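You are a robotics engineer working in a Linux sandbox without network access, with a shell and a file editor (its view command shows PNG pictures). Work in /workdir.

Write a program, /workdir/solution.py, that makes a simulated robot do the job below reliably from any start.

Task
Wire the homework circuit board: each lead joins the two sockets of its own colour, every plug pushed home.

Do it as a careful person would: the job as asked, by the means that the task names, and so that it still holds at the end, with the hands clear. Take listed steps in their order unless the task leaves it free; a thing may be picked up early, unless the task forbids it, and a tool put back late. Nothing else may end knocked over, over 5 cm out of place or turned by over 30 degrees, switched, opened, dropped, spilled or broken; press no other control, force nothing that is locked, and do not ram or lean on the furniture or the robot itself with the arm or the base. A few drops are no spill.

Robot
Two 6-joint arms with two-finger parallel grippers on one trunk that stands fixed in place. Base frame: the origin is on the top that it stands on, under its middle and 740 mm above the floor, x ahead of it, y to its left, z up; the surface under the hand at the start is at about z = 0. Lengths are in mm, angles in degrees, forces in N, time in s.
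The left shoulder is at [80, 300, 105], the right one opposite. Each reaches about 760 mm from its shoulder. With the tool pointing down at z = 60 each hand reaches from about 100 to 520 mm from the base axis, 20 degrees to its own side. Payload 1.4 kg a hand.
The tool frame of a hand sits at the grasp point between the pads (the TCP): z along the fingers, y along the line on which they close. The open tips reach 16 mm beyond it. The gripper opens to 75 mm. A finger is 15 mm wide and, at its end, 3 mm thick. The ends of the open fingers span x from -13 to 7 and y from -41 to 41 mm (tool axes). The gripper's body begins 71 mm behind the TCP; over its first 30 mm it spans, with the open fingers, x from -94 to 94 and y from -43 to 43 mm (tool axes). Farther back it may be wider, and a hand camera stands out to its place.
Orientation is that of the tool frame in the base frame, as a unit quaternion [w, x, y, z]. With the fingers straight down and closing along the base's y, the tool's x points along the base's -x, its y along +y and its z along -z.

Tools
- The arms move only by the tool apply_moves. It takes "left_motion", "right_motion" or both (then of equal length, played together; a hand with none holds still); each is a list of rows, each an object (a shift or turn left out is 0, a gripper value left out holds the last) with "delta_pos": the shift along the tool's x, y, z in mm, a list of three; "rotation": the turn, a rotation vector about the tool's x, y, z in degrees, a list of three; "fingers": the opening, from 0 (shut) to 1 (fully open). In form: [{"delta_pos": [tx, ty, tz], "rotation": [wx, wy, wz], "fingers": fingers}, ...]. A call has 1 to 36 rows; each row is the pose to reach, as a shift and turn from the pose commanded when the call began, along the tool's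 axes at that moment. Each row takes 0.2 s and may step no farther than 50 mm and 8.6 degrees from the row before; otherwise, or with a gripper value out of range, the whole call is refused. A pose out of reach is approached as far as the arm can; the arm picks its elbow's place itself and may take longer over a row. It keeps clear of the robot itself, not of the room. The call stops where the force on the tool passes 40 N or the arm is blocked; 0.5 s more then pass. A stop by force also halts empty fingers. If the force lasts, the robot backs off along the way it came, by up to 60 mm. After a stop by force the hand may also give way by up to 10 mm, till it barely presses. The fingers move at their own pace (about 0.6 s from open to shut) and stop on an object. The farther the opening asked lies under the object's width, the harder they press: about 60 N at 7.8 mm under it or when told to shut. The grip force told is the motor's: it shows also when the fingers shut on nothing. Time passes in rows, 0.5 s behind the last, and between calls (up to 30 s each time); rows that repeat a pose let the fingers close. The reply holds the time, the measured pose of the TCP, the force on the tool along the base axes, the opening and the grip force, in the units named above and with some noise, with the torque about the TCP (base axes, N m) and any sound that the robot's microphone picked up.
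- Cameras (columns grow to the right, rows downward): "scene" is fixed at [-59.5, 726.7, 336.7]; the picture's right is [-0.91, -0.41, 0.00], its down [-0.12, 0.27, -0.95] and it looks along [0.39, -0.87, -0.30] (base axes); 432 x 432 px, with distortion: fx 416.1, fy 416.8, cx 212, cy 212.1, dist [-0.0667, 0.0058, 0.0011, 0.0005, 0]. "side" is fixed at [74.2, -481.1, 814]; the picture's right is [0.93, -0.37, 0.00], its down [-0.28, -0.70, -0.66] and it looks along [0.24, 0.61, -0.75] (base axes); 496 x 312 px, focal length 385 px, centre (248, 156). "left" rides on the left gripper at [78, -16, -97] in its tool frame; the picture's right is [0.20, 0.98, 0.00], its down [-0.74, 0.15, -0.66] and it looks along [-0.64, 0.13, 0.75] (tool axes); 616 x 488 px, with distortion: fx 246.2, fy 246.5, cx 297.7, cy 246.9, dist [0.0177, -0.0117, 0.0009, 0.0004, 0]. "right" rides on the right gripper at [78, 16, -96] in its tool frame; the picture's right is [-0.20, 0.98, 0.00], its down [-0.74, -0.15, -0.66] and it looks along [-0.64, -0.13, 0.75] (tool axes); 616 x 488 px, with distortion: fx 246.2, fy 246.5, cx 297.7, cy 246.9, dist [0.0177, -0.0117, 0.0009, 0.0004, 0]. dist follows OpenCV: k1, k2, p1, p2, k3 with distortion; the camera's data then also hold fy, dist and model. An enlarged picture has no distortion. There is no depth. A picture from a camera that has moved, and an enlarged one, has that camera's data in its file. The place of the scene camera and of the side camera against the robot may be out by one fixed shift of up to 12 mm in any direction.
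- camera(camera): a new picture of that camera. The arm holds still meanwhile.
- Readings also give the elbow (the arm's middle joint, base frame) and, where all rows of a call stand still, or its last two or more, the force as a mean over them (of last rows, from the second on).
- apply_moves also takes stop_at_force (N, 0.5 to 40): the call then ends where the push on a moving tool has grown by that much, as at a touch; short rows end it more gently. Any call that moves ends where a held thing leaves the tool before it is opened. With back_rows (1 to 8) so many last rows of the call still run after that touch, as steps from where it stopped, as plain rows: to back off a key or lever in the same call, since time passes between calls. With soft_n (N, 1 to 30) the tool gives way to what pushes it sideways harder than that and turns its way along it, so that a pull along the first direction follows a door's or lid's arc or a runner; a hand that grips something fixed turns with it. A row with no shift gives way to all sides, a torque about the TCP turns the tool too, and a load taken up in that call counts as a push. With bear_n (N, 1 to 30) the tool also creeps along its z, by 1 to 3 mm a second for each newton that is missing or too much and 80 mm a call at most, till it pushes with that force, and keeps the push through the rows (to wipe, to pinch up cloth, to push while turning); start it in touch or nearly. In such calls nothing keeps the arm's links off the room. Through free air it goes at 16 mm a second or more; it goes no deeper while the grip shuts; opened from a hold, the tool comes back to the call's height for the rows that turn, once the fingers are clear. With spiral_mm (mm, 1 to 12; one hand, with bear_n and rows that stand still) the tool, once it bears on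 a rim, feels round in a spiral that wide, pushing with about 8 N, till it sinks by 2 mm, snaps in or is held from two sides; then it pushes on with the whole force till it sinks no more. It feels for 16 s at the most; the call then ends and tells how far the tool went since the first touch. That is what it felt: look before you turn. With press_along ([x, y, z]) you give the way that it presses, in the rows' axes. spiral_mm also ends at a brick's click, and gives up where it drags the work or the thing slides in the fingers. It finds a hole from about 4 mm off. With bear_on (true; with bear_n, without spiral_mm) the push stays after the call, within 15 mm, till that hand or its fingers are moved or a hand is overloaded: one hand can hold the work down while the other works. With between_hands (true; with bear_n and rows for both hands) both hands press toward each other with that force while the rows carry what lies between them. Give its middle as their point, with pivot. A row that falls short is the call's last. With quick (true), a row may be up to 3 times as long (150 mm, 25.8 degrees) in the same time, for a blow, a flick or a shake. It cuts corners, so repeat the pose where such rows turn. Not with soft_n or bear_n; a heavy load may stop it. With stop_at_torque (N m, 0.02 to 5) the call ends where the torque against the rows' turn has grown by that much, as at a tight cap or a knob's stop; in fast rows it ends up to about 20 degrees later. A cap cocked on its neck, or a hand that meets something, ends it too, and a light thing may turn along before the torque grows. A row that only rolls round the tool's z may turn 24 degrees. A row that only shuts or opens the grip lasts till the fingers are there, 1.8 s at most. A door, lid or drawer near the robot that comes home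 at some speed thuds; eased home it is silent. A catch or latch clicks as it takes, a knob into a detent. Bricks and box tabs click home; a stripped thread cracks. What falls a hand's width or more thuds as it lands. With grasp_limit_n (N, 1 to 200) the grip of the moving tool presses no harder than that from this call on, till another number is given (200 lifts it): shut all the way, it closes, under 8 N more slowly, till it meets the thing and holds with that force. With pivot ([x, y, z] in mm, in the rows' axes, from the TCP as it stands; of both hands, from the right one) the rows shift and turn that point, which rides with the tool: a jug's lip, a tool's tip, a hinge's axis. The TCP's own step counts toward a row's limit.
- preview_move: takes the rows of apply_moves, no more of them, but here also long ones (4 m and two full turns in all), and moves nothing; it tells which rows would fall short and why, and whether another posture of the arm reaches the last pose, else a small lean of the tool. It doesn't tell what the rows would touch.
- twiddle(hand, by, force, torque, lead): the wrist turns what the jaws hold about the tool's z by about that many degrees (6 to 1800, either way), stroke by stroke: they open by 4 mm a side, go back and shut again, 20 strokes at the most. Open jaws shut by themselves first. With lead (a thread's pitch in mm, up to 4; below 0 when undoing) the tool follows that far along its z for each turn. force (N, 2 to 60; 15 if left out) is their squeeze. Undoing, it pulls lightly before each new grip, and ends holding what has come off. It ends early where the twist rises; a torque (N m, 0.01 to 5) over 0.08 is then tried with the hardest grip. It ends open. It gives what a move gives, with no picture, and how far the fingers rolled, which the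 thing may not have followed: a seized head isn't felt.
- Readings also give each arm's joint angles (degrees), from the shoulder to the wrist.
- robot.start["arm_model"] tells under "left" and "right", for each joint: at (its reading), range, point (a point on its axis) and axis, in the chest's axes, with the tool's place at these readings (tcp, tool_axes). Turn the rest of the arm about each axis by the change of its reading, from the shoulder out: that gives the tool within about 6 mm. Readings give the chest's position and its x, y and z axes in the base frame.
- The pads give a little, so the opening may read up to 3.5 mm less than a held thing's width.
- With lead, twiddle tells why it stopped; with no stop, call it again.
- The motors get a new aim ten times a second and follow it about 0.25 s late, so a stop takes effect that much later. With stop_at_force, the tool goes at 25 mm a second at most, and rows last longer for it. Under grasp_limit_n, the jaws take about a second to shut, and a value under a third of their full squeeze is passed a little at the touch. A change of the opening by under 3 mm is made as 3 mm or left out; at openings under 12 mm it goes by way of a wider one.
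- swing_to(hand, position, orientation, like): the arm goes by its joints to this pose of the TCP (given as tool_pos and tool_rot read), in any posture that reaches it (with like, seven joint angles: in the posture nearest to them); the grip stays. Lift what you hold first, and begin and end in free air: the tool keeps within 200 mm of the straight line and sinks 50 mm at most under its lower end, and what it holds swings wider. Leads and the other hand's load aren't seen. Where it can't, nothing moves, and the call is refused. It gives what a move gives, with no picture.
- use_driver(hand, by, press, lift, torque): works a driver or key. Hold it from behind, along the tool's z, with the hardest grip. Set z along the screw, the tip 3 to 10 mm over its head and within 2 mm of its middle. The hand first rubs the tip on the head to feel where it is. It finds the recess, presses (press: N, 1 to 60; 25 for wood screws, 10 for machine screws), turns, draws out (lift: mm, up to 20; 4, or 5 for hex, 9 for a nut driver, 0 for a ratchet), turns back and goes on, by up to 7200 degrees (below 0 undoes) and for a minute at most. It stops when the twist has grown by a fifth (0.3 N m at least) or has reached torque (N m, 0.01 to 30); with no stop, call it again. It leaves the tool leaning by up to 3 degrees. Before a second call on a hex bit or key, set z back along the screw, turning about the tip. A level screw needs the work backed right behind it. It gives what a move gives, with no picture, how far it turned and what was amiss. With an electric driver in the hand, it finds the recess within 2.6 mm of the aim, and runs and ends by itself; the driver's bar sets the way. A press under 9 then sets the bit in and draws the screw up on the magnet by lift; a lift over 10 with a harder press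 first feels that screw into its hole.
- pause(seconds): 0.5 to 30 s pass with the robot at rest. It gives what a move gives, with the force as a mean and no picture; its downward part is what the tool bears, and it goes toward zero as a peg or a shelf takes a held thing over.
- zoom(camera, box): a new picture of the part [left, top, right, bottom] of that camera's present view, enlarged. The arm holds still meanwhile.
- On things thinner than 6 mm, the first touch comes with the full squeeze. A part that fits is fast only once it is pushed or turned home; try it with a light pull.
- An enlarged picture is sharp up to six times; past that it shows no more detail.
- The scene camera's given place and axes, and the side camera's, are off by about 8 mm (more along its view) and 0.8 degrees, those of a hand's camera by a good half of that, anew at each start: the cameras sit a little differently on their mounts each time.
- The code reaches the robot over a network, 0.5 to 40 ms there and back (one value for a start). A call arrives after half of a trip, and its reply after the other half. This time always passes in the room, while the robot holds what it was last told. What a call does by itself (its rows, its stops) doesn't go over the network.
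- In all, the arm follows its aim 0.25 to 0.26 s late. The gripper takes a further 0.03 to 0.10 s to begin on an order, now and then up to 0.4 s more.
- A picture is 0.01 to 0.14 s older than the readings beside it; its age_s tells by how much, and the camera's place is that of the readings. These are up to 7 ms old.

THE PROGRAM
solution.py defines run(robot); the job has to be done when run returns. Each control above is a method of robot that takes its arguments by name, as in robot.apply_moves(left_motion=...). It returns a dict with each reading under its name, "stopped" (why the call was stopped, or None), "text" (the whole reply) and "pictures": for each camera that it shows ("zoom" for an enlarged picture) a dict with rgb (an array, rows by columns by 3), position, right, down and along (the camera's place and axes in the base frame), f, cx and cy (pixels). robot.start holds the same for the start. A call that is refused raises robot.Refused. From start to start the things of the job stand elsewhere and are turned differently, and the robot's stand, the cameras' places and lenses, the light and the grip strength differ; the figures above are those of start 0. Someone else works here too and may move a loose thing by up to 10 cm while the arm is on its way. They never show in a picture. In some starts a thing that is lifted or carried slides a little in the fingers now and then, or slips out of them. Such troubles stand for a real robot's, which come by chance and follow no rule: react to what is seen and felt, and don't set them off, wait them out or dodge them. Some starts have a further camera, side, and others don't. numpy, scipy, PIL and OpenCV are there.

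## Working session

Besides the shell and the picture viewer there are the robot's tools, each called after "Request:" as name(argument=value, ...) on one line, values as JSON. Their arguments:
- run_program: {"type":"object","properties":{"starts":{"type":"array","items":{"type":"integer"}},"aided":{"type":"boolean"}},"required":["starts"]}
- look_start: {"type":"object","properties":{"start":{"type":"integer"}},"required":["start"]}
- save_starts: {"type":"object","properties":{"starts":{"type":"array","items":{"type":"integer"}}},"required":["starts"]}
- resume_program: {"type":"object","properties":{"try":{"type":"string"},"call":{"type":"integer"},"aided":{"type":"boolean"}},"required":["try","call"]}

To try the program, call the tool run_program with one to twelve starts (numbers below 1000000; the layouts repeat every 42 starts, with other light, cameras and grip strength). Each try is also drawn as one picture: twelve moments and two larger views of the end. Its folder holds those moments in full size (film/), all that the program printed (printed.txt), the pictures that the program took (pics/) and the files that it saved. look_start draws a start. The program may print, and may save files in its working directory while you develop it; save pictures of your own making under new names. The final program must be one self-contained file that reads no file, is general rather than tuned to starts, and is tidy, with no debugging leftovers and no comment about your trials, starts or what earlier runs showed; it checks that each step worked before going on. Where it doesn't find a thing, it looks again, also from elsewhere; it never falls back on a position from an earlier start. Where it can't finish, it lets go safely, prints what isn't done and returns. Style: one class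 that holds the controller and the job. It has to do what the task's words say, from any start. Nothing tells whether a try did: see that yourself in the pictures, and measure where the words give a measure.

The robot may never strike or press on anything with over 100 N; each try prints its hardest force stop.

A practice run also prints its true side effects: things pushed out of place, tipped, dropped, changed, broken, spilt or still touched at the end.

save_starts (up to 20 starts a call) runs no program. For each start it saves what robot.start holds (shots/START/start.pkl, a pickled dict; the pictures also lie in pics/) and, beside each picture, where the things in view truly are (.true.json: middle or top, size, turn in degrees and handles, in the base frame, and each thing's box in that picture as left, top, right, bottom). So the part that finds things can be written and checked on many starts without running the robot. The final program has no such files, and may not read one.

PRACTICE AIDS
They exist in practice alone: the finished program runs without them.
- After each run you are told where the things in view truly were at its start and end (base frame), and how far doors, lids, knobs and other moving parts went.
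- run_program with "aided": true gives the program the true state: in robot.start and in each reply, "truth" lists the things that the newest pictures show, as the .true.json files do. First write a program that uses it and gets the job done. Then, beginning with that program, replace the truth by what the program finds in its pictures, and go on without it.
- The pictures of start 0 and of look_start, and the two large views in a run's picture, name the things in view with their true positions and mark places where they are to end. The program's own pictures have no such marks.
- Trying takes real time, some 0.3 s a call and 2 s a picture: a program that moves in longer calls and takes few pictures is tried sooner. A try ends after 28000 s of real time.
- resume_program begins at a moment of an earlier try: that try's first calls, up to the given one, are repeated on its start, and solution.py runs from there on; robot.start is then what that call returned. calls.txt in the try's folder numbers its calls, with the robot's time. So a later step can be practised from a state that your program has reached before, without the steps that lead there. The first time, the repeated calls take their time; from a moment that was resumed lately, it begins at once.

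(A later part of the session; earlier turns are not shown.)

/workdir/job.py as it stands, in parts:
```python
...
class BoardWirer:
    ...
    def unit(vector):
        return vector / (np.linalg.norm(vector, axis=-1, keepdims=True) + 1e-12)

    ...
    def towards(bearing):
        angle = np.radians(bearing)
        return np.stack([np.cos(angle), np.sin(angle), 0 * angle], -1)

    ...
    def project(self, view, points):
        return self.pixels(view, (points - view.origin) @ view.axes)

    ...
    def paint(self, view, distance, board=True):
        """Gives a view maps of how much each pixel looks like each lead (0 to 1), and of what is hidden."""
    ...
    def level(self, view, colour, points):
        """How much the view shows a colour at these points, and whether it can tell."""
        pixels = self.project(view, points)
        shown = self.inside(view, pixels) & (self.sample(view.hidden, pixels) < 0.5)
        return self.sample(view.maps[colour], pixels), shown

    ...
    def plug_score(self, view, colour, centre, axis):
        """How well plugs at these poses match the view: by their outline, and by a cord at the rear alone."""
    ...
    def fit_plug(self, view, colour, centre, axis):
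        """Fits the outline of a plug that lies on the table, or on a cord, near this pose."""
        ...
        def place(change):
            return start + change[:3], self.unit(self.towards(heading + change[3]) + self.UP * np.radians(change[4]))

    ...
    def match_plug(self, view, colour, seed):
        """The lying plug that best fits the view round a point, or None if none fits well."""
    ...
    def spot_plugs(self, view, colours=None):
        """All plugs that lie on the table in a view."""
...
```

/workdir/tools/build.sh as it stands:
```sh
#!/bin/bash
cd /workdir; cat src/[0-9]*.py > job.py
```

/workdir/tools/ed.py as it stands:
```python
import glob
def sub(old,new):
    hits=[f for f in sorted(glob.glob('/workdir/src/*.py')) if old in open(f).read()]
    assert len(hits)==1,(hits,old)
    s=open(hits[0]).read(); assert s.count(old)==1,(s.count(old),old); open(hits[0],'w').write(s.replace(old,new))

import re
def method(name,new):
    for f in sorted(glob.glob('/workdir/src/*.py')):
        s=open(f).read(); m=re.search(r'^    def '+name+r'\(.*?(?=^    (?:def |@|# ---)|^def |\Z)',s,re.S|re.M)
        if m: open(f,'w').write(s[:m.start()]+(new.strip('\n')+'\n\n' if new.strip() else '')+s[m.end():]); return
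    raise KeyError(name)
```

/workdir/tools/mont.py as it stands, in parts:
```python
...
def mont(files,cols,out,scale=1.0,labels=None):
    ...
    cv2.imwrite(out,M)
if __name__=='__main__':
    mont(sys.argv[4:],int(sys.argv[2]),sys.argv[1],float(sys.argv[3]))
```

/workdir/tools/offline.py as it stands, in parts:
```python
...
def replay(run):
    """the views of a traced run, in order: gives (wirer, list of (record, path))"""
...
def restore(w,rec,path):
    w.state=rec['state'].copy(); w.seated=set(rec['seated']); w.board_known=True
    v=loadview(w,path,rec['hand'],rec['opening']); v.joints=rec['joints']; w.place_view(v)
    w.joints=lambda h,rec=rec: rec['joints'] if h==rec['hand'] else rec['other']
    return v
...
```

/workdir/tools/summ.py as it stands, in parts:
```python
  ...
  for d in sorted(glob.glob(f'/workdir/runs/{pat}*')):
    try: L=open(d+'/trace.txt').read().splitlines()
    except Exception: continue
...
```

View /workdir/viz/a.png

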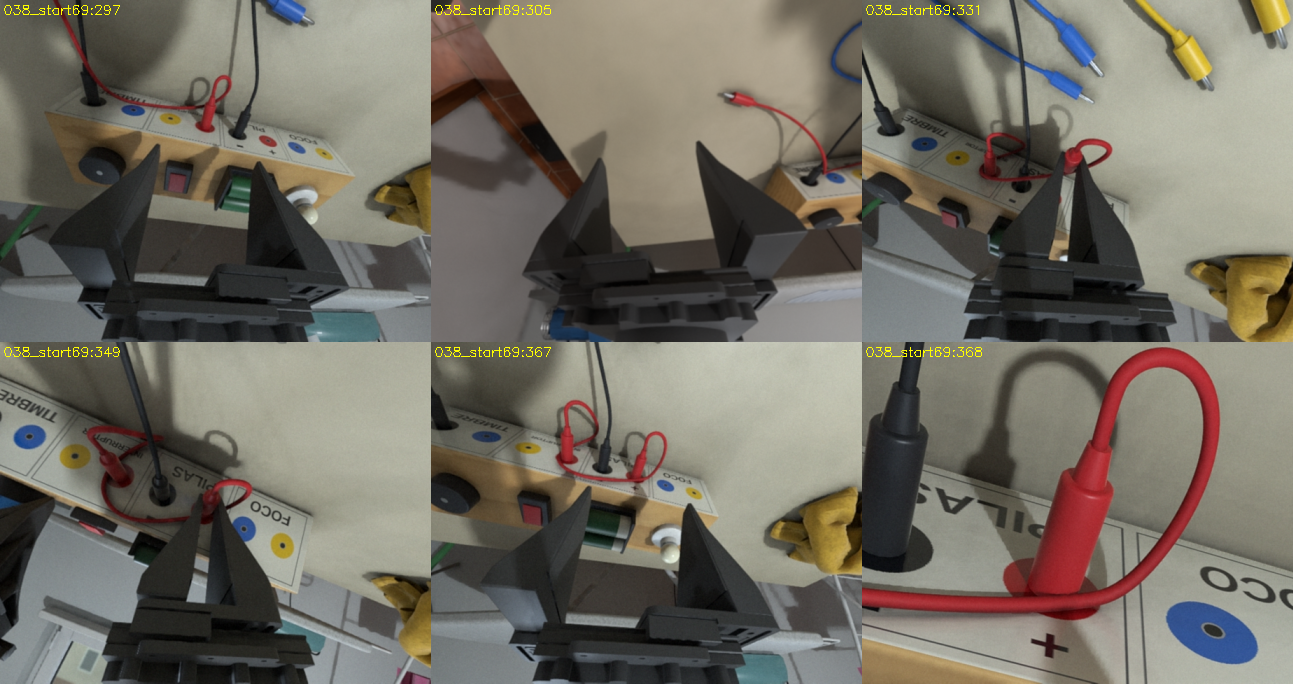

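```bash
cd /workdir && cat src/30_camera.py src/50_plugs.py tools/offline.py
```

```text
    # ------------------------------------------------------------------ cameras

    @staticmethod
    def told_pose(picture):
        axes = np.array([picture["right"], picture["down"], picture["along"]]).T
        return np.array(picture["position"]), Rotation.from_matrix(axes).as_matrix()

    def read_mount(self, hand):
        """The place and axes of a hand's camera in its tool frame, as the robot tells them."""
        pos, rot = self.read_pose(hand)
        place, axes = self.told_pose(self.robot.start["pictures"][hand])
        return (place - pos) @ rot, rot.T @ axes

    def snap(self, hand, box=None):
        """A picture of a hand's camera, or of a part of its view, with the posture it was taken in."""
        if box is None:
            data = self.robot.camera(camera=hand)["pictures"][hand]
        else:
            data = self.robot.zoom(camera=hand, box=[int(round(edge)) for edge in box])["pictures"]["zoom"]
        place, axes = self.told_pose(data)
        rot = axes @ self.mounts[hand][1].T
        pos = place - rot @ self.mounts[hand][0]
        view = self.make_view(hand, data, self.inverse(hand, pos, rot, self.joints(hand))[0])
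        view.log = np.log(view.rgb.astype(np.float32) + 8)
        return view

    def make_view(self, hand, data, joints):
        lens = np.array([[data["f"], 0, data["cx"]], [0, data.get("fy", data["f"]), data["cy"]], [0, 0, 1.0]])
        dist = np.array(data.get("dist", np.zeros(5)), float)
        return self.place_view(SimpleNamespace(hand=hand, rgb=np.asarray(data["rgb"]), opening=self.width(hand),
                                               lens=lens, dist=dist, joints=joints))

    def close_look(self, hand, point, reach, board=True):
        """An enlarged and painted view of what lies within reach of a point."""
        wide = self.make_view(hand, self.robot.start["pictures"][hand], self.joints(hand))
        size, distance = np.array(wide.rgb.shape[1::-1]), np.linalg.norm(point - wide.origin)
        half = np.clip(reach * wide.lens[0, 0] / distance, 41, 200) * size / size[1]
        middle = np.clip(self.project(wide, point), half, size - half)
        return self.paint(self.snap(hand, np.r_[middle - half, middle + half]), distance, board)

    def camera_in_tool(self, hand, state=None):
        error, (place, axes) = self.errors(hand, state), self.mounts[hand]
        return place + axes @ error.camera_shift, self.turn(error.camera_turn) @ axes

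    def camera_pose(self, hand, joints, state=None):
        pos, rot = self.true_pose(hand, joints, state)
        place, axes = self.camera_in_tool(hand, state)
        return pos + rot @ place, rot @ axes

    def place_view(self, view):
        """Gives a view its true pose by the present calibration."""
        view.origin, view.axes = self.camera_pose(view.hand, view.joints)
        view.tool = self.true_pose(view.hand, view.joints)
        return view

    @staticmethod
    def pixels(view, points):
        """Pixels of points given in the camera's frame."""
        depth = np.maximum(points[..., 2], 1e-3)
        x, y = points[..., 0] / depth, points[..., 1] / depth
        k1, k2, p1, p2, k3 = view.dist
        r2 = np.minimum(x * x + y * y, 3.0)
        gain = 1 + r2 * (k1 + r2 * (k2 + r2 * k3))
        u = x * gain + 2 * p1 * x * y + p2 * (r2 + 2 * x * x)
        v = y * gain + 2 * p2 * x * y + p1 * (r2 + 2 * y * y)
        return np.stack([view.lens[0, 0] * u + view.lens[0, 2], view.lens[1, 1] * v + view.lens[1, 2]], -1)

    def project(self, view, points):
        return self.pixels(view, (points - view.origin) @ view.axes)

    @staticmethod
    def inside(view, pixels, margin=1):
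        height, width = view.rgb.shape[:2]
        return ((pixels > margin) & (pixels < (width - 1 - margin, height - 1 - margin))).all(-1)

    @staticmethod
    def sample(image, pixels):
        grid = np.clip(pixels.reshape(-1, pixels.shape[-2], 2), -9, 9000).astype(np.float32)
        values = cv2.remap(image, grid[..., 0], grid[..., 1], cv2.INTER_LINEAR, borderMode=cv2.BORDER_REPLICATE)
        return values.reshape(pixels.shape[:-1] + image.shape[2:])

    @staticmethod
    def tint(log):
        """Redness, blueness and lightness from the logarithms of the colour channels."""
        return np.stack([log[..., 0] - log[..., 1], log[..., 2] - log[..., 1], 0.7 * log.mean(-1)], -1)

    def paint_tint(self, name):
        return self.tint(np.log(np.array(self.PAINT[name], np.float32) + 8))

    # ------------------------------------------------------------------ seeing plugs

    def hidden(self, view, board=True):
        """The pixels taken up by the hand's own fingers, and by the board and the other arm."""
        pos, rot = view.tool
        pad = self.FINGER_OUTLINE[:5]
        root = np.array([(6, 0, -10.5), (6, 7.2, -10.5), (-29.2, 0, -14), (-29.2, 8, -14), (6, 0, -52), (6, 26, -52),
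                         (-60, 0, -45), (-60, 45, -45)])
        solids = [pos + ((part + (0, view.opening / 2, 0)) * (1, side, 1)) @ rot.T
                  for part in (pad, root) for side in (-1, 1)]
        solids.append(pos + self.corners((-95, -80, -71), (0, 80, -56)) @ rot.T)
        if board:
            origin, axes = self.panel()
            boxes = [((0, -171, -44), (100, 171, 37))] + self.FITTINGS + self.plug_boxes()
            solids += [origin + self.corners(low, high) @ axes.T for low, high in boxes]
            other = self.other(view.hand)
            solids += [centre + self.corners([-radius] * 3, [radius] * 3)
                       for centre, radius in zip(*self.arm_balls(other, self.joints(other)))]
        mask = np.zeros(view.rgb.shape[:2], np.uint8)
        for solid in solids:
            local = (np.linspace(solid[:, None], solid, 8).reshape(-1, 3) - view.origin) @ view.axes
            local = local[local[:, 2] > 0.3 * np.linalg.norm(local, axis=1)]
            if len(local) > 2:
                cv2.fillConvexPoly(mask, cv2.convexHull(np.int32(self.pixels(view, local))), 1)
        return cv2.dilate(mask, np.ones((int(view.lens[0, 0] / 60),) * 2, np.uint8)) > 0

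    @staticmethod
    def corners(low, high):
        return np.array(np.meshgrid(*zip(low, high)), float).reshape(3, -1).T

    def paint(self, view, distance, board=True):
        """Gives a view maps of how much each pixel looks like each lead (0 to 1), and of what is hidden."""
        scale = view.lens[0, 0] / distance
        log = cv2.GaussianBlur(view.log, (0, 0), 0.5 + 0.12 * scale)
        tint, hidden, window = self.tint(log)[..., :2], self.hidden(view, board), (int(26 * scale) | 1,) * 2
        dark = cv2.morphologyEx(np.where(hidden, 0, log[..., 0]), cv2.MORPH_CLOSE, np.ones(window)) - log[..., 0]
        pale = ~hidden & (np.abs(tint - (0.1, -0.2)) < 0.3).all(-1) & (dark < 0.4)
        weight = pale.astype(np.float32)[..., None] + np.zeros(2, np.float32)
        usual = np.median(tint[pale], axis=0) if pale.any() else np.zeros(2, np.float32)
        ground = (cv2.blur(tint * weight, window) + 0.05 * usual) / (cv2.blur(weight, window) + 0.05)
        red, blue = np.moveaxis(tint - ground, -1, 0)
        maps = {"yellow": (-blue - 0.18) / 0.5, "red": (red - 0.3) / 0.55, "blue": (blue - red - 0.4) / 0.8}
        maps = {name: np.clip(level, 0, 1) for name, level in maps.items()}
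        # Black plastic is greyer than a shadow on the table, as well as darker.
        black = np.minimum((dark + 4 * np.minimum(blue - red, 0.25) - 0.55) / 0.9, (dark - 0.15) / 0.4)
        fringe = np.ones((2 * int(1 + 0.3 * scale) + 1,) * 2)
        maps["black"] = np.clip(black, 0, 1) * np.clip(1.3 - 3 * cv2.dilate(sum(maps.values()), fringe), 0, 1)
        glint = cv2.getStructuringElement(cv2.MORPH_ELLIPSE, (int(3.5 * scale) | 1,) * 2)
        view.maps = {name: cv2.morphologyEx(level, cv2.MORPH_CLOSE, glint) for name, level in maps.items()}
        view.covers = {name: cv2.dilate(sum(maps.values()) - level, fringe) for name, level in maps.items()}
        view.smooth = log
        view.hidden, view.pale = hidden.astype(np.float32), pale.astype(np.float32)
        return view

    def silhouette(self, centre, axis, eye):
        """Points on the outline of barrels as seen from the eye, and the outward directions there."""
        side = self.unit(np.cross(axis, eye - centre))[..., None, :]
        axis, centre = axis[..., None, :], centre[..., None, :]
        near = np.cross(side, axis)
        along = np.linspace(-12, 12, 9)[:, None]
        points = [centre + along * axis + sign * self.RADIUS * side for sign in (-1, 1)]
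        normals = [sign * side + 0 * along for sign in (-1, 1)]
        for end, angles in ((self.FRONT, np.linspace(-60, 60, 7)), (self.REAR, [-66, -54, -42, 42, 54, 66])):
            angles = np.radians(angles)[:, None]
            sight = self.unit(eye - centre - end * axis)
            facing = (sight * axis).sum(-1, keepdims=True) * np.sign(end)
            bulge = -near * np.where(facing > 0, 1, -1)
            points.append(centre + end * axis + (self.RADIUS - 0.3) * (np.sin(angles) * side + np.cos(angles) * bulge))
            normals.append(self.unit(np.sin(angles) * np.abs(facing) * side
                                     + np.cos(angles) * np.sign(end) * np.cross(sight, side)))
        return np.concatenate(points, -2), np.concatenate(normals, -2)

    def level(self, view, colour, points):
        """How much the view shows a colour at these points, and whether it can tell."""
        pixels = self.project(view, points)
        shown = self.inside(view, pixels) & (self.sample(view.hidden, pixels) < 0.5)
        return self.sample(view.maps[colour], pixels), shown

    def covered(self, view, colour, points):
        """Whether the view shows another lead at these points, in place of the one of this colour."""
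        pixels = self.project(view, points)
        return (self.sample(view.covers[colour], pixels) > 0.6) & (self.sample(view.maps[colour], pixels) < 0.4)

    def outline_score(self, view, colour, centres, axes):
        """How well the outlines of barrels at these poses match the view."""
        points, normals = self.silhouette(centres, axes, view.origin)
        inner, seen = self.level(view, colour, points - 1.8 * normals)
        outer, free = self.level(view, colour, points + 1.8 * normals)
        seen &= ~self.covered(view, colour, points - 1.8 * normals)
        return np.where(seen & free, inner - outer, 0.3).mean(-1)

    def plug_score(self, view, colour, centre, axis):
        """How well plugs at these poses match the view: by their outline, and by a cord at the rear alone."""
        score = self.outline_score(view, colour, centre, axis)
        side = self.unit(np.cross(axis, view.origin - centre))
        centre, axis, side = (vector[..., None, None, :] for vector in (centre, axis, side))
        along, across = np.array([18, 21, 25, 30, 36, 42])[:, None, None], np.arange(-3, 4, 1.5)[:, None]
        for sign in (-1, 1):
            level, seen = self.level(view, colour, centre + sign * along * axis + across * side)
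            score -= 0.3 * sign * np.where(seen, level, 0.4).max(-1).mean(-1)
        return score

    def fit_plug(self, view, colour, centre, axis):
        """Fits the outline of a plug that lies on the table, or on a cord, near this pose."""
        heading, start = self.bearing(axis), np.r_[centre[:2], self.RADIUS]

        def place(change):
            return start + change[:3], self.unit(self.towards(heading + change[3]) + self.UP * np.radians(change[4]))

        change, prior = np.zeros(5), np.diag(np.array([10, 10, 0.7, 20, 1.5]) ** -2)
        for reach in (4.0, 2.5, 1.5):
            points, normals = self.silhouette(*place(change), view.origin)
            offsets = np.linspace(-reach - 0.8, reach + 0.8, 2 * int(5 * reach) + 9)
            levels, seen = self.level(view, colour, points[:, None] + offsets[:, None] * normals[:, None])
            seen &= ~self.covered(view, colour, points - 0.8 * normals)[:, None]
            drop = (levels[:, :-8] - levels[:, 8:]) * seen[:, :-8] * seen[:, 8:]
            drop *= 1 - 0.3 * np.abs(offsets[4:-4]) / reach
            close = np.abs(np.arange(drop.shape[1]) - drop.argmax(1)[:, None]) <= 6
            weights = np.maximum(drop - 0.6 * drop.max(1, keepdims=True), 0) * close + 1e-9
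            sights = self.unit(points + (weights @ offsets[4:-4] / weights.sum(1))[:, None] * normals - view.origin)
            across = self.unit(normals - sights * (normals * sights).sum(1, keepdims=True))
            found = drop.max(1) > 0.2
            for step in range(3):
                miss, jac = self.jacobian(lambda c: ((self.silhouette(*place(c), view.origin)[0] - view.origin)
                                                     * across).sum(1), change)
                weights = 4 * found / (1 + (miss / max(0.6, reach / (1 + step))) ** 2) ** 2
                information = jac.T @ (jac * weights[:, None]) + prior
                change -= np.linalg.solve(information, jac.T @ (weights * miss) + prior @ change)
        centre, axis = place(change)
        return SimpleNamespace(colour=colour, centre=centre, axis=axis, view=view,
                               score=self.plug_score(view, colour, centre, axis),
                               support=(found & (np.abs(miss) < 0.9)).mean(), visible=seen[:, len(offsets) // 2].mean())

    def match_plug(self, view, colour, seed):
        """The lying plug that best fits the view round a point, or None if none fits well."""
        heading, along, across = self.combinations(range(0, 360, 10), range(-12, 13, 2), np.arange(-3, 4, 1.5))
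        axes = self.towards(heading)
        centres = seed + along[:, None] * axes + across[:, None] * np.cross(self.UP, axes)
        best = self.plug_score(view, colour, centres, axes).argmax()
        plug = self.fit_plug(view, colour, centres[best], axes[best])
        ring = self.project(view, plug.centre + 24 * self.towards(np.arange(0.0, 360, 15)))
        on_table = self.sample(view.pale + 0.5 * view.hidden, ring).mean() > 0.3
        return plug if on_table and plug.score > 0.5 and plug.support > max(0.45, 0.6 * plug.visible) else None

    def spot_plugs(self, view, colours=None):
        """All plugs that lie on the table in a view."""
        found, grid = [], self.table_grid + self.RADIUS * self.UP
        unfit = (self.unit(view.origin - self.table_grid)[..., 2] < 0.33) | (self.obstacle_distance(grid) < 6)
        for colour in colours or view.maps:
            level, seen = self.level(view, colour, grid)
            depth = cv2.distanceTransform(np.uint8(seen & (level > 0.4)), cv2.DIST_L2, 5) * self.CELL
            depth[unfit] = 0
            for _ in range(8):
                if depth.max() < 4.0:
                    break
                seed = grid[np.unravel_index(depth.argmax(), depth.shape)]
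                depth[np.linalg.norm(grid - seed, axis=-1) < 7] = 0
                plug = self.match_plug(view, colour, seed)
                if plug and all(self.segment_distance(plug.centre, other, -22, 22) > 9 for other in found):
                    depth[self.segment_distance(grid, plug, -18, 18) < 8] = 0
                    found.append(plug)
        return found

    def tip(self, plug):
        return plug.centre + self.TIP * plug.axis

    @staticmethod
    def segment_distance(points, plug, rear, front):
        """Distance from points to a stretch of a plug's axis."""
        along = np.clip((points - plug.centre) @ plug.axis, rear, front)
        return np.linalg.norm(points - plug.centre - along[..., None] * plug.axis, axis=-1)

"""replay saved pictures as views"""
import sys,glob,json,pickle,cv2,numpy as np
sys.path.insert(0,'/workdir'); sys.path.insert(0,'/workdir/tools')
from types import SimpleNamespace
from job import BoardWirer
np.set_printoptions(precision=1,suppress=True,linewidth=170)
def wirer(start=0,cls=BoardWirer):
    st=pickle.load(open(f'/workdir/shots/{start}/start.pkl','rb'))
    return cls(SimpleNamespace(start=st))
def loadview(w,path,hand=None,opening=75.):
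    d=json.load(open(path[:-4]+'.json')); hand=hand or ('left' if 'left' in path else 'right')
    place,axes=w.told_pose(d); rot=axes@w.mounts[hand][1].T; pos=place-rot@w.mounts[hand][0]
    v=SimpleNamespace(hand=hand,rgb=cv2.imread(path)[...,::-1].copy(),opening=opening,joints=w.inverse(hand,pos,rot)[0],
        lens=np.array([[d['f'],0,d['cx']],[0,d.get('fy',d['f']),d['cy']],[0,0,1.]]),dist=np.array(d.get('dist',np.zeros(5)),float),path=path)
    v.log=np.log(v.rgb.astype(np.float32)+8)
    return w.place_view(v)

def replay(run):
    """the views of a traced run, in order: gives (wirer, list of (record, path))"""
    start=int(run.split('start')[-1]); w=wirer(0)
    try: w=BoardWirer(SimpleNamespace(start=pickle.load(open(f'/workdir/runs/{run}/points.pkl','rb'))[0]['start']))
    except Exception: w=wirer(start)
    recs=pickle.load(open(f'/workdir/runs/{run}/views.pkl','rb'))
    files=sorted((f for f in glob.glob(f'/workdir/runs/{run}/pics/*.png') if not f.split('/')[-1].startswith('000_')),key=lambda f:int(f.split('/')[-1].split('_')[0]))
    if int(run[:3])<22:
        for r in recs: r['state']=convert(w,r['state'])
    return w,{r['n']:(r,f) for r,f in zip(recs,files)}
def restore(w,rec,path):
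    w.state=rec['state'].copy(); w.seated=set(rec['seated']); w.board_known=True
    v=loadview(w,path,rec['hand'],rec['opening']); v.joints=rec['joints']; w.place_view(v)
    w.joints=lambda h,rec=rec: rec['joints'] if h==rec['hand'] else rec['other']
    return v
def draw(w,v,im,c,a,col):
    P,_=w.silhouette(c,a,v.origin)
    for u in w.project(v,P): cv2.circle(im,(int(round(u[0])),int(round(u[1]))),2,col,-1)
    u=w.project(v,c+30*a); cv2.drawMarker(im,(int(u[0]),int(u[1])),col,cv2.MARKER_CROSS,12,1)

def convert(w,st):
    st=st.copy()
    for i,h in enumerate(w.HANDS): st[i*18+15:i*18+18]+=np.radians(st[i*18:i*18+6])@w.chains[h].levers
    return st
```

```bash
cd /workdir && cat > /tmp/cov.py <<'EOF'
import sys,re,glob; sys.path.insert(0,'/workdir/tools')
from offline import *
from multiprocessing import Pool
def one(d):
    run=d.split('/')[-1]; out=[]
    try: w,recs=replay(run); L=open(d+'/trace.txt').read().splitlines()
    except Exception as e: return out
    insp=[]
    for i,l in enumerate(L):
        m=re.match(r'\[(\d+) \d+s\]\s+inspect (\w+) \[.*?\] -> \[(.*?)\] (-?\d+)',l)
        if m: insp.append((int(m[1]),m[2],np.array(m[3].split(),float),float(m[4])))
        m=re.match(r'\[(\d+) \d+s\] PLAN (\w+) \[(.*?)\] (\w+) .*tilt (\S+) .*land (\S+)',l)
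        if m:
            p=np.array(m[3].split(),float); c=[x for x in insp[-4:] if np.linalg.norm(x[2][:2]-p)<2]
            if not c: continue
            n,col,cen,b=c[-1]; v=restore(w,*recs[n]); w.paint(v,np.linalg.norm(cen-v.origin))
            ax=w.towards(np.array(b)); sd=np.cross(w.UP,ax)
            al=np.arange(-30,36,1.5); ac=np.arange(-15,15.1,1.5)
            P=cen+al[:,None,None]*ax+ac[None,:,None]*sd+8*w.UP
            lev=np.max([np.where(w.level(v,k,P)[1],w.level(v,k,P)[0],0) for k in v.maps if k!=col],axis=0)>0.7
            over=lev[:,np.abs(ac)<=6].any(1)
            res=[];lag=0
            for l2 in L[i+1:]:
                if 'STEP' in l2: break
                if 'TROUBLE' in l2: res.append(l2.split('TROUBLE')[1])
                g=re.search(r'lags \[(.*?)\]',l2)
                if g: lag=max(lag,max(map(float,g[1].split())))
            out.append((run,n,col,m[6]!='None',m[5],''.join('#' if o else '.' for o in over),lag,res,len(recs[n][0]['seated'])))
    return out
if __name__=='__main__':
    ds=sorted(d for p in ('023','025','027','028','033','038') for d in glob.glob(f'/workdir/runs/{p}_*'))
    R=sum(Pool(6).map(one,ds),[]); pickle.dump(R,open('/tmp/cov.pkl','wb'))
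    print(len(R))
    cov=[r for r in R if '#' in r[5][6:41]]
    print('covered',len(cov),'trouble',sum(bool(r[7]) for r in cov),'| clear trouble',sum(bool(r[7]) for r in R if r not in cov))
    for r in cov: print(r[0],r[1],r[2],'relay' if r[3] else 'push ',r[4],r[5],r[6],r[8],r[7])
EOF
nproc; time python3 /tmp/cov.py | cut -c1-170
```

```text
2multiprocessing.pool.RemoteTraceback: 
"""
Traceback (most recent call last):
  File "/tmp/cov.py", line 16, in one
    n,col,cen,b=c[-1]; v=restore(w,*recs[n]); w.paint(v,np.linalg.norm(cen-v.origin))
                                    ~~~~^^^
KeyError: 37
"""

The above exception was the direct cause of the following exception:

Traceback (most recent call last):
  File "/tmp/cov.py", line 32, in <module>
    R=sum(Pool(6).map(one,ds),[]); pickle.dump(R,open('/tmp/cov.pkl','wb'))
          ~~~~~~~~~~~^^^^^^^^
KeyError: 37

real	0m56.757s
user	1m41.276s
sys	0m7.558s
```

```bash
cd /workdir && sed -i 's/n,col,cen,b=c\[-1\]; v=restore(w,\*recs\[n\])/n,col,cen,b=c[-1]; n=max(k for k in recs if k<=n); v=restore(w,*recs[n])/; s/Pool(6)/Pool(2)/' /tmp/cov.py; time python3 /tmp/cov.py | cut -c1-170
```

```text
multiprocessing.pool.RemoteTraceback: 
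"""
Traceback (most recent call last):
  File "/tmp/cov.py", line 16, in one
    n,col,cen,b=c[-1]; n=max(k for k in recs if k<=n); v=restore(w,*recs[n]); w.paint(v,np.linalg.norm(cen-v.origin))
                         ~~~^^^^^^^^^^^^^^^^^^^^^^^^^
ValueError: max() iterable argument is empty
"""

The above exception was the direct cause of the following exception:

Traceback (most recent call last):
  File "/tmp/cov.py", line 32, in <module>
    R=sum(Pool(2).map(one,ds),[]); pickle.dump(R,open('/tmp/cov.pkl','wb'))
          ~~~~~~~~~~~^^^^^^^^
ValueError: max() iterable argument is empty

real	0m55.300s
user	1m37.658s
sys	0m7.214s
```

```bash
cd /workdir && for d in runs/02[3578]* runs/03[38]*; do echo -n "$(basename $d):$(ls $d/pics 2>/dev/null | wc -l) "; done; sed -i "s/    insp=\[\]/    insp=[]\n    if not recs: return out/" /tmp/cov.py; time python3 /tmp/cov.py | cut -c1-170; df -h /workdir | tail -1
```

```text
023_start10:0 023_start11:0 023_start2:0 023_start4:0 023_start6:0 023_start7:0 023_start8:0 023_start9:0 025_start12:380 025_start13:352 025_start14:322 025_start15:322 025_start16:334 025_start17:352 025_start18:334 025_start19:340 025_start20:336 025_start21:348 027_start0:330 027_start1:342 027_start22:358 027_start23:378 027_start24:476 027_start25:410 027_start26:368 027_start27:346 027_start28:352 027_start29:384 027_start3:358 027_start5:346 028_start44:516 028_start46:366 028_start48:438 028_start49:336 028_start50:354 028_start64:346 028_start65:386 028_start66:340 028_start67:356 028_start69:364 028_start70:354 028_start71:354 033_start51:372 033_start52:434 033_start53:456 033_start54:338 033_start55:366 033_start56:342 033_start57:344 033_start58:338 033_start59:590 033_start60:336 033_start61:334 033_start86:348 038_start52:348 038_start59:376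 038_start62:330 038_start63:332 038_start64:356 038_start65:456 038_start66:440 038_start67:340 038_start68:352 038_start69:356 038_start70:356 038_start71:362 695
covered 139 trouble 35 | clear trouble 40
025_start12 328 red push  35.0 ...................................###...... 0 3 []
025_start13 262 red push  35.0 ................................#######..... 0 3 []
025_start14 465 yellow push  35.0 ..........................#########.######## 0 7 []
025_start15 456 yellow relay 2.0 ############................................ 0 7 []
025_start16 231 red push  35.0 ......................................##.... 0 3 []
025_start17 348 blue push  35.0 .......................##################### 0 5 [' the fingers did not close on the blue plug alone']
025_start17 368 blue push  35.0 ......................###################### 0 5 []
025_start19 236 red push  35.0 .......................................##... 0 3 []
025_start19 292 blue push  35.0 .......#.................................... 0 4 []
025_start20 180 red push  35.0 ..............................##............ 0 2 []
025_start20 239 red push  35.0 ......##.....###............................ 0 3 []
025_start21 214 red push  35.0 ...............................###.......... 0 2 []
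025_start21 271 red push  35.0 ######..............................##...... 0 3 []
027_start1 37 black push  35.0 .....................................####### 0 0 []
027_start1 139 black push  40.0 .....................................####### 0 1 []
027_start1 219 red push  35.0 ...................................#........ 0 2 []
027_start22 196 red push  35.0 ......................................#..... 0 2 []
027_start22 254 red push  35.0 ..................................#......... 0 3 [' the red plug cannot be pushed in as it is held']
027_start23 198 red push  35.0 ..............................####.......... 0 2 [' the red plug cannot be pushed in as it is held']
027_start24 310 red push  35.0 ...............................######....... 0 2 [' the red plug cannot be pushed in as it is held']
027_start24 435 blue push  35.0 ###################......................... 0 4 [' the fingers did not close on the blue plug alone']
027_start24 457 blue push  35.0 ............###############................. 0 4 []
027_start24 635 black push  35.0 #########......#######...................... 0 7 [' the black plug did not go into its socket']
027_start25 174 red push  35.0 ..............................##....#....... 0 2 []
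027_start26 232 red push  35.0 ...............................#...###...... 0 3 [' the red plug cannot be pushed in as it is held']
027_start26 258 red push  35.0 ................................####.#...... 0 3 []
027_start26 510 yellow push  35.0 ..............................##.####....... 0 7 [' the yellow plug cannot be pushed in as it is held']
027_start26 531 yellow push  35.0 ####..........................###........... 0 7 []
027_start27 56 black push  40.0 ##########.........................######### 0 0 []
027_start27 378 blue push  35.0 .................................########... 0 5 []
027_start29 128 black push  35.0 ...........................##............... 0 1 []
027_start29 205 red push  35.0 ...............................##........... 0 2 []
027_start29 558 red push  35.0 ...................................#........ 0 7 []
027_start3 226 red push  35.0 ........................................#### 0 3 [' the red plug cannot be pushed in as it is held']
027_start3 303 blue push  35.0 ..........#................................. 0 4 []
027_start5 153 red relay 2.0 ...............................##........... 0 2 []
027_start5 240 red push  35.0 ........................................#... 0 3 [' the red plug cannot be pushed in as it is held']
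027_start5 264 red push  35.0 ..............................######........ 0 3 []
028_start44 292 blue push  35.0 ..#######................................... 0 4 []
028_start46 306 blue push  35.0 ......................................###### 0 4 []
028_start46 360 blue push  35.0 ...#...###.................................. 0 5 []
028_start46 425 yellow push  40.0 ..............................####.......... 0 6 [' no free way for the right hand to [205. 274.  61.]']
028_start46 520 yellow push  30.0 ..............................##########.... 0 7 [' the yellow plug cannot be pushed in as it is held']
028_start48 269 red push  35.0 #####################....................... 0 3 [' the red plug is not where it was seen']
028_start48 279 red push  35.0 #########............#####.................. 0 3 [' the red plug is not where it was seen']
028_start48 287 red push  35.0 #####################....................... 0 3 [' the red plug is not where it was seen']
028_start48 350 blue push  35.0 ###########................................. 0 4 []
028_start48 595 red push  40.0 .......##................................... 0 7 [' the red plug cannot be pushed in as it is held']
028_start49 235 red push  35.0 ...................................####..... 0 3 []
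028_start50 258 red push  35.0 ....................................#....... 0 3 []
028_start50 306 blue push  40.0 ..........#................................. 0 4 []
028_start50 356 blue push  30.0 ..........#................................. 0 5 []
028_start64 176 red relay 2.0 .................................##......... 0 2 []
028_start65 192 red push  35.0 ..............................#####......... 0 2 []
028_start65 314 blue push  35.0 ..............................#####......... 0 4 []
028_start66 193 red push  35.0 .....................................#...... 0 2 []
028_start66 241 red push  35.0 ...............................#####........ 0 3 []
028_start66 474 yellow push  35.0 ..............................#..##......... 0 7 []
028_start67 175 red push  35.0 ..............................###........... 0 2 []
028_start67 331 blue push  35.0 ...............####......................... 0 5 [' the blue plug cannot be pushed in as it is held']
028_start67 363 blue push  30.0 ........................................#### 0 5 []
028_start69 233 red relay 2.0 ........................................##.. 0 2 []
028_start69 256 red push  35.0 ................................#........... 0 2 []
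028_start70 262 red push  35.0 ....................................#....... 0 3 []
028_start70 363 blue push  35.0 ........................######.............. 0 5 []
028_start71 167 red relay 2.0 ................................###......... 0 2 []
028_start71 189 red push  35.0 ...............................#####.#...... 0 2 []
028_start71 243 red push  35.0 ...............................#########.... 0 3 []
028_start71 306 blue push  35.0 .....................................#...... 0 4 []
033_start51 136 black push  35.0 #########................................... 0 1 []
033_start51 324 blue push  30.0 ...............................###.......... 0 4 []
033_start51 375 blue relay 12.0 ........#......................##........... 0 5 []
033_start51 395 blue push  30.0 ......#.......................#..#........## 0 5 [' the blue plug cannot be pushed in as it is held']
033_start52 525 yellow relay 35.0 ........................................#### 0 6 []
033_start52 550 yellow relay 35.0 .............######################......... 0 6 []
033_start52 573 yellow push  35.0 ............................############.... 0 6 [' the yellow plug cannot be pushed in as it is held']
033_start53 245 red push  35.0 ......................................#..... 0 3 []
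033_start53 352 blue push  35.0 #######...#................................. 0 5 [' the blue plug did not go into its socket']
033_start53 447 blue push  40.0 #.##...#..........##........................ 0 5 [' the blue plug did not go into its socket']
033_start53 527 blue relay 2.0 ......##.................................... 0 5 []
033_start53 546 blue push  35.0 ....#...#................................... 0 5 []
033_start54 162 red relay 2.0 .................................#####...... 0 2 []
033_start54 186 red push  35.0 ......................................#..... 0 2 []
033_start54 245 red push  35.0 ....................................#.#..... 0 3 []
033_start54 298 blue push  35.0 ........#.#................................. 0 4 []
033_start55 141 black push  35.0 ####......#...#######....................... 0 1 []
033_start55 207 red relay 2.0 .....................................##..... 0 2 []
033_start55 281 red push  35.0 .....................................###.... 0 3 []
033_start56 127 black push  35.0 .....................................####### 0 1 []
033_start56 397 yellow push  35.0 ....................................#....... 0 6 []
033_start56 449 yellow relay 44.0 ..............................#....####..... 0 7 []
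033_start58 156 red relay 2.0 ...............................##........... 0 2 []
033_start58 335 blue push  35.0 .........#.................................. 0 5 []
033_start59 123 black push  35.0 .......................##################### 0 1 [' the right hand was stopped in row 4 (right hand): the arm was blocked; the commanded 
033_start59 515 blue push  35.0 ###############....#######.................. 0 3 []
033_start59 567 blue push  35.0 ..............####################.......... 0 4 [' the fingers did not close on the blue plug alone']
033_start59 583 blue push  35.0 ####################......................## 0 4 []
033_start59 637 yellow push  35.0 #####..................................###.. 0 5 [' the fingers did not close on the yellow plug alone']
033_start59 655 yellow push  35.0 ..###...................................###. 0 5 [' the fingers did not close on the yellow plug alone']
033_start59 673 yellow relay 2.0 ..###..................................###.. 0 5 [' the fingers did not close on the yellow plug alone']
033_start59 691 black push  35.0 .......................##................... 0 5 [' the black plug cannot be pushed in as it is held']
033_start59 733 black relay 2.0 ..########.................................. 0 5 []
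033_start59 901 yellow relay 12.0 .......................................###.. 0 7 []
033_start60 246 red push  35.0 ........................................#... 0 3 []
033_start61 230 red push  35.0 ...................................#####.... 0 3 []
033_start86 300 blue push  35.0 ..#######................................... 0 4 []
038_start52 143 black push  40.0 #######..................................... 6.0 1 []
038_start52 658 yellow push  35.0 ..............................##............ 4.0 7 []
038_start59 503 blue push  40.0 #..............##############..##########... 10.0 5 []
038_start59 579 yellow push  35.0 ..........#............#.................... 0 6 [' the fingers did not close on the yellow plug alone']
038_start62 274 red push  35.0 ...............................####......... 6.0 3 []
038_start63 279 red push  35.0 .....................................####... 6.0 3 []
038_start64 286 red push  35.0 ................................#........... 3.0 2 []
038_start64 418 blue push  35.0 ....#..#####................................ 5.0 4 []
038_start64 489 blue push  40.0 ###########................................. 8.0 5 []
038_start64 636 yellow relay -12.0 ..............................##.######..... 2.0 7 []
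038_start65 369 blue push  35.0 .....###.................................... 5.0 3 []
038_start65 582 yellow relay 35.0 ........#####............................... 6.0 6 []
038_start65 682 black relay 30.0 ##################.......................... 70.0 7 [' something holds the right hand back']
038_start65 736 black push  40.0 ........###########################.######## 25.0 7 [' something holds the right hand back']
038_start65 791 black push  40.0 .................#####################...... 35.0 7 [' something holds the right hand back']
038_start65 847 black relay 30.0 ##......................########............ 26.0 7 [' something holds the left hand back']
038_start65 887 black relay 2.0 #########................................... 4.0 7 []
038_start66 67 black push  35.0 .................................#####...... 5.0 0 []
038_start66 366 blue push  35.0 ...................#######.................. 24.0 4 [' the blue plug did not go into its socket']
038_start66 477 blue push  35.0 ...............#####....................#### 9.0 4 [' the fingers did not close on the blue plug alone']
038_start66 536 blue push  35.0 #............................########....... 25.0 4 [' the blue plug did not go into its socket']
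038_start66 888 blue relay 44.0 ...###################...................... 11.0 7 []
038_start66 918 blue push  35.0 ########........................##....###### 6.0 7 []
038_start67 206 red push  35.0 ..............................##.#####...... 5.0 2 []
038_start67 412 blue push  35.0 ........####................................ 11.0 5 []
038_start69 128 black push  40.0 #######.............................######## 5.0 1 []
038_start69 236 red push  35.0 ................................#........... 4.0 2 []
038_start70 221 red relay 2.0 ................................##.......... 3.0 2 []
038_start70 256 red push  35.0 ..................................#..##..... 6.0 2 []
038_start70 334 red push  35.0 .................................#...#...... 6.0 3 []
038_start71 240 red relay 2.0 ................................###......... 4.0 2 []
038_start71 268 red push  35.0 ................................####.#...... 4.0 2 []
038_start71 336 red push  35.0 ..................................#######... 5.0 3 []
/dev/vda        252G  7.1G   75G   9% /
real	0m52.649s
user	1m31.465s
sys	0m6.975s
```

```bash
cd /workdir && cat > /tmp/d1.py <<'EOF'
import sys; sys.path.insert(0,'/workdir/tools')
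from offline import *
w,recs=replay('038_start65'); ims=[]
for n in (40,42,44):
    v=restore(w,*recs[n]); w.paint(v,v.origin[2])
    grid=w.table_grid+6*w.UP
    level,seen=w.level(v,'black',grid)
    depth=cv2.distanceTransform(np.uint8(seen&(level>0.4)),cv2.DIST_L2,5)*w.CELL
    near=np.linalg.norm(grid-(384,80,6),axis=-1)<14
    seed=grid[np.unravel_index((depth*near).argmax(),depth.shape)]
    p=w.match_plug(v,'black',seed)
    q=w.fit_plug(v,'black',np.array([384.,79,6]),w.towards(np.array(92.)))
    print(n,(depth*near).max(),seed,p and (p.centre,p.score),q.centre,q.score,q.support,q.visible)
    u=w.project(v,np.array([384.,80,6])).astype(int)
    c=lambda im: cv2.resize(im[u[1]-45:u[1]+45,u[0]-60:u[0]+60],None,fx=3.5,fy=3.5,interpolation=cv2.INTER_NEAREST)
    m=np.uint8(np.dstack([v.maps['black'],v.maps['black'],v.hidden])*255)
    ims.append(np.vstack([c(v.rgb[...,::-1].copy()),c(m)]))
cv2.imwrite('viz/a.png',np.hstack(ims))
EOF
python3 /tmp/d1.py
```

```text
40 6.0 [385.   70.5   6. ] (array([385.2,  79.3,   5.8]), np.float32(0.7781351)) [384.9  79.1   5.8] 0.674529 0.6774193548387096 1.0
42 6.0 [385.   70.5   6. ] None [383.8  78.1   5.9] 0.7859308 0.5806451612903226 1.0
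44 6.0 [383.5  70.5   6. ] None [385.2  79.2   6. ] 0.69080174 0.4838709677419355 1.0
```

View /workdir/viz/a.png

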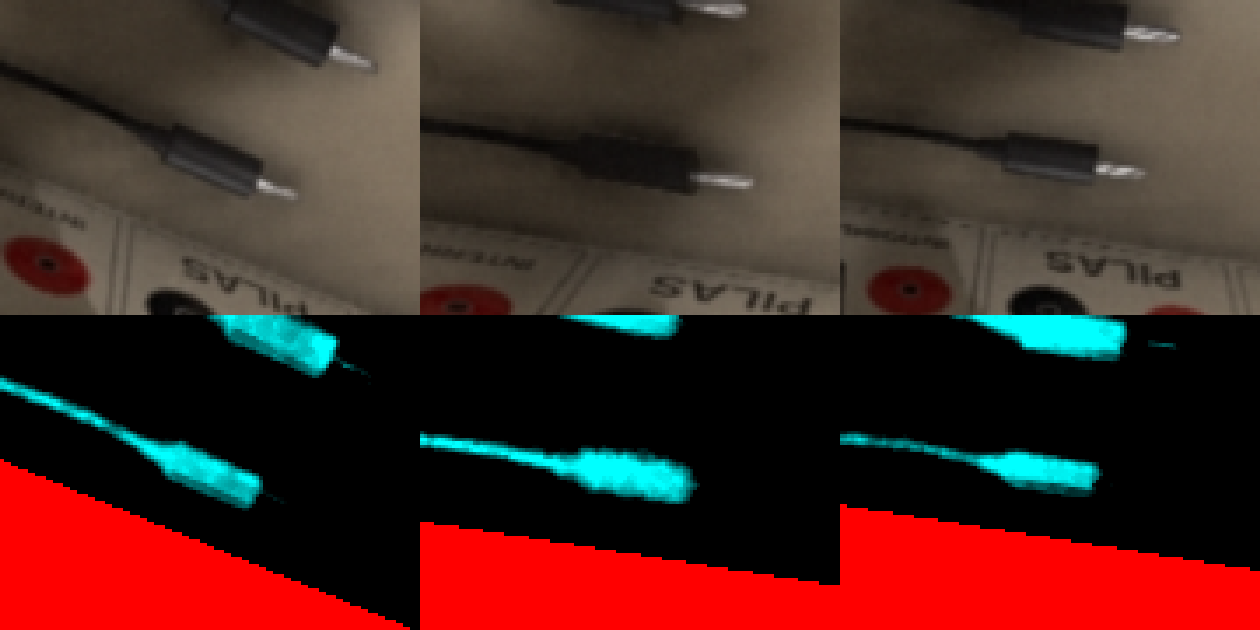

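```bash
cd /workdir && cat > /tmp/e2.py <<'EOF'
import sys; sys.path.insert(0,'tools')
from ed import *
sub("""        centre, axis = place(change)
        return SimpleNamespace(colour=colour, centre=centre, axis=axis, view=view,
                               score=self.plug_score(view, colour, centre, axis),
                               support=(found & (np.abs(miss) < 0.9)).mean(), visible=seen[:, len(offsets) // 2].mean())
""","""        centre, axis = place(change)
        found &= np.abs(miss) < max(0.9, 1.4 * np.linalg.norm(centre - view.origin) / view.lens[0, 0])
        return SimpleNamespace(colour=colour, centre=centre, axis=axis, view=view, support=found.mean(),
                               score=self.plug_score(view, colour, centre, axis),
                               visible=seen[:, len(offsets) // 2].mean())
""")
EOF
cp job.py /tmp/job_old.py; python3 /tmp/e2.py; bash tools/build.sh; cat > /tmp/d2.py <<'EOF'
import sys,re,glob; sys.path.insert(0,'/workdir/tools'); sys.path.insert(0,'/tmp')
from offline import *
import job_old
from multiprocessing import Pool
def one(d):
    run=d.split('/')[-1]; w,recs=replay(run); out=[]
    ns=[int(re.match(r'\[(\d+)',l)[1]) for l in open(d+'/trace.txt') if '] survey' in l][:9]
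    for n in ns:
        if n not in recs: continue
        v=restore(w,*recs[n]); w.paint(v,v.origin[2])
        new=w.spot_plugs(v); w.__class__=job_old.BoardWirer; old=w.spot_plugs(v); w.__class__=BoardWirer
        T=[(c,b) for c,b,a,t in recs[n][0]['truth'] if b[2]<20 and w.level(v,'black',b[None])[1][0] and w.unit(v.origin-b)[2]>0.55]
        A=[(c,b) for c,b,a,t in recs[n][0]['truth']]
        for k,F in (('old',old),('new',new)):
            out.append((k,run,n,len(T),[(c,b.round()) for c,b in T if not any(p.colour==c and np.linalg.norm(p.centre-b)<25 for p in F)],
                        [(p.colour,p.centre.round()) for p in F if not any(p.colour==c and np.linalg.norm(p.centre-b)<25 for c,b in A)]))
    return out
if __name__=='__main__':
    R=sum(Pool(2).map(one,sorted(glob.glob('/workdir/runs/03[38]_*'))),[])
    for k in ('old','new'):
        r=[x for x in R if x[0]==k]; print(k,'true',sum(x[3] for x in r),'missed',sum(len(x[4]) for x in r),'false',sum(len(x[5]) for x in r))
    for x in R:
        if x[0]=='new' and (x[4] or x[5]): print(x[1:])
EOF
time python3 /tmp/d2.py | cut -c1-200 | head -70
```

```text
old true 653 missed 22 false 9
new true 653 missed 14 false 10
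('033_start51', 197, 4, [], [('black', array([389.,   7.,   6.]))])
('033_start52', 197, 0, [], [('black', array([ 391., -102.,    6.])), ('black', array([339.,  86.,   6.]))])
('033_start52', 201, 0, [], [('black', array([ 368., -109.,    6.]))])
('033_start54', 42, 4, [('blue', array([212., 281.,   6.]))], [])
('033_start59', 63, 6, [('blue', array([274., 137.,   6.]))], [])
('033_start59', 120, 3, [('black', array([214.,  96.,   7.]))], [])
('033_start59', 122, 5, [('blue', array([275., 137.,   6.]))], [])
('033_start86', 146, 3, [], [('black', array([251.,  76.,   6.]))])
('038_start59', 70, 6, [('blue', array([275., 136.,   6.])), ('black', array([218.,  82.,  10.]))], [])
('038_start59', 177, 5, [('blue', array([270., 134.,   6.]))], [('black', array([240.,  82.,   6.]))])
('038_start65', 40, 5, [('yellow', array([243., 108.,   6.]))], [])
('038_start65', 44, 5, [('yellow', array([243., 108.,   6.]))], [])
('038_start65', 109, 4, [('yellow', array([202., 108.,   6.])), ('yellow', array([244., 108.,   6.]))], [])
('038_start65', 111, 5, [('yellow', array([202., 108.,   6.])), ('yellow', array([244., 108.,   6.]))], [])
('038_start65', 158, 2, [], [('yellow', array([520., 451.,   6.]))])
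('038_start65', 175, 5, [], [('yellow', array([414., 472.,   6.]))])
('038_start68', 210, 3, [('yellow', array([143., 108.,   6.]))], [])
('038_start69', 66, 6, [], [('black', array([296., 176.,   6.])), ('black', array([310., 116.,   6.]))])
real	3m5.352s
user	5m53.274s
sys	0m6.662s
```

```bash
cd /workdir && cat > /tmp/cov2.py <<'EOF'
import sys,re,glob; sys.path.insert(0,'/workdir/tools')
from offline import *
from multiprocessing import Pool
def one(d):
    run=d.split('/')[-1]; out=[]
    try: w,recs=replay(run); L=open(d+'/trace.txt').read().splitlines()
    except Exception as e: return out
    insp=[]
    if not recs: return out
    for i,l in enumerate(L):
        m=re.match(r'\[(\d+) \d+s\]\s+inspect (\w+) \[.*?\] -> \[(.*?)\] (-?\d+)',l)
        if m: insp.append((int(m[1]),m[2],np.array(m[3].split(),float),float(m[4])))
        m=re.match(r'\[(\d+) \d+s\] PLAN (\w+) \[(.*?)\] (\w+) .*tilt (\S+) .*land (\S+)',l)
        if m:
            p=np.array(m[3].split(),float); c=[x for x in insp[-4:] if np.linalg.norm(x[2][:2]-p)<2]
            if not c: continue
            n,col,cen,b=c[-1]; n=max(k for k in recs if k<=n); v=restore(w,*recs[n]); w.paint(v,np.linalg.norm(cen-v.origin))
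            ax=w.towards(np.array(b)); sd=np.cross(w.UP,ax)
            al=np.arange(-22,29,1.); ac=np.array([-4.,4])
            P=cen+al[None,:,None]*ax+ac[:,None,None]*sd
            fixed={w.SOCKET_COLOURS[k] for k in w.seated}-{col}
            cnt=max([tuple(sorted((w.level(v,k,P)[0]>0.8).sum(1))) for k in fixed],default=(0,0),key=lambda c:(c[0],c[1]))
            res=[];lag=0
            for l2 in L[i+1:]:
                if 'STEP' in l2: break
                if 'TROUBLE' in l2: res.append(l2.split('TROUBLE')[1])
                g=re.search(r'lags \[(.*?)\]',l2)
                if g: lag=max(lag,max(map(float,g[1].split())))
            out.append((run,n,col,m[6]!='None',m[5],cnt,lag,res,recs[n][1]))
    return out
if __name__=='__main__':
    ds=sorted(d for p in ('025','027','028','033','038') for d in glob.glob(f'/workdir/runs/{p}_*'))
    R=sum(Pool(2).map(one,ds),[]); pickle.dump(R,open('/tmp/cov.pkl','wb'))
    from mont import mont
    cov=[r for r in R if r[5][0]>=2 or r[5][1]>=10]
    print(len(R),'covered',len(cov),'trouble',sum(bool(r[7]) for r in cov),'| clear trouble',sum(bool(r[7]) for r in R if r not in cov))
    for r in cov: print(r[0],r[1],r[2],'relay' if r[3] else 'push ',r[4],tuple(map(int,r[5])),r[6],r[7])
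    mont([r[8] for r in cov],7,'/workdir/viz/a.png',0.33,[f'{r[0][1:3]}_{r[0][9:]}:{r[1]}'+'!'*bool(r[7]) for r in cov])
EOF
time python3 /tmp/cov2.py | cut -c1-150
```

```text
695 covered 23 trouble 13 | clear trouble 62
027_start24 635 black push  35.0 (5, 6) 0 [' the black plug did not go into its socket']
027_start26 510 yellow push  35.0 (2, 3) 0 [' the yellow plug cannot be pushed in as it is held']
027_start26 531 yellow push  35.0 (3, 3) 0 []
028_start46 520 yellow push  30.0 (3, 4) 0 [' the yellow plug cannot be pushed in as it is held']
028_start48 595 red push  40.0 (3, 3) 0 [' the red plug cannot be pushed in as it is held']
028_start65 314 blue push  35.0 (3, 4) 0 []
028_start67 331 blue push  35.0 (4, 4) 0 [' the blue plug cannot be pushed in as it is held']
028_start70 363 blue push  35.0 (4, 4) 0 []
033_start52 550 yellow relay 35.0 (7, 8) 0 []
033_start59 567 blue push  35.0 (8, 11) 0 [' the fingers did not close on the blue plug alone']
038_start59 503 blue push  40.0 (6, 10) 10.0 []
038_start64 418 blue push  35.0 (3, 4) 5.0 []
038_start65 369 blue push  35.0 (3, 4) 5.0 []
038_start65 582 yellow relay 35.0 (4, 4) 6.0 []
038_start65 682 black relay 30.0 (0, 14) 70.0 [' something holds the right hand back']
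038_start65 736 black push  40.0 (0, 16) 25.0 [' something holds the right hand back']
038_start65 791 black push  40.0 (3, 3) 35.0 [' something holds the right hand back']
038_start65 847 black relay 30.0 (4, 6) 26.0 [' something holds the left hand back']
038_start66 366 blue push  35.0 (3, 6) 24.0 [' the blue plug did not go into its socket']
038_start66 477 blue push  35.0 (4, 4) 9.0 [' the fingers did not close on the blue plug alone']
038_start66 536 blue push  35.0 (2, 5) 25.0 [' the blue plug did not go into its socket']
038_start66 888 blue relay 44.0 (0, 16) 11.0 []
038_start67 412 blue push  35.0 (4, 4) 11.0 []
real	0m56.372s
user	1m36.820s
sys	0m5.385s
```

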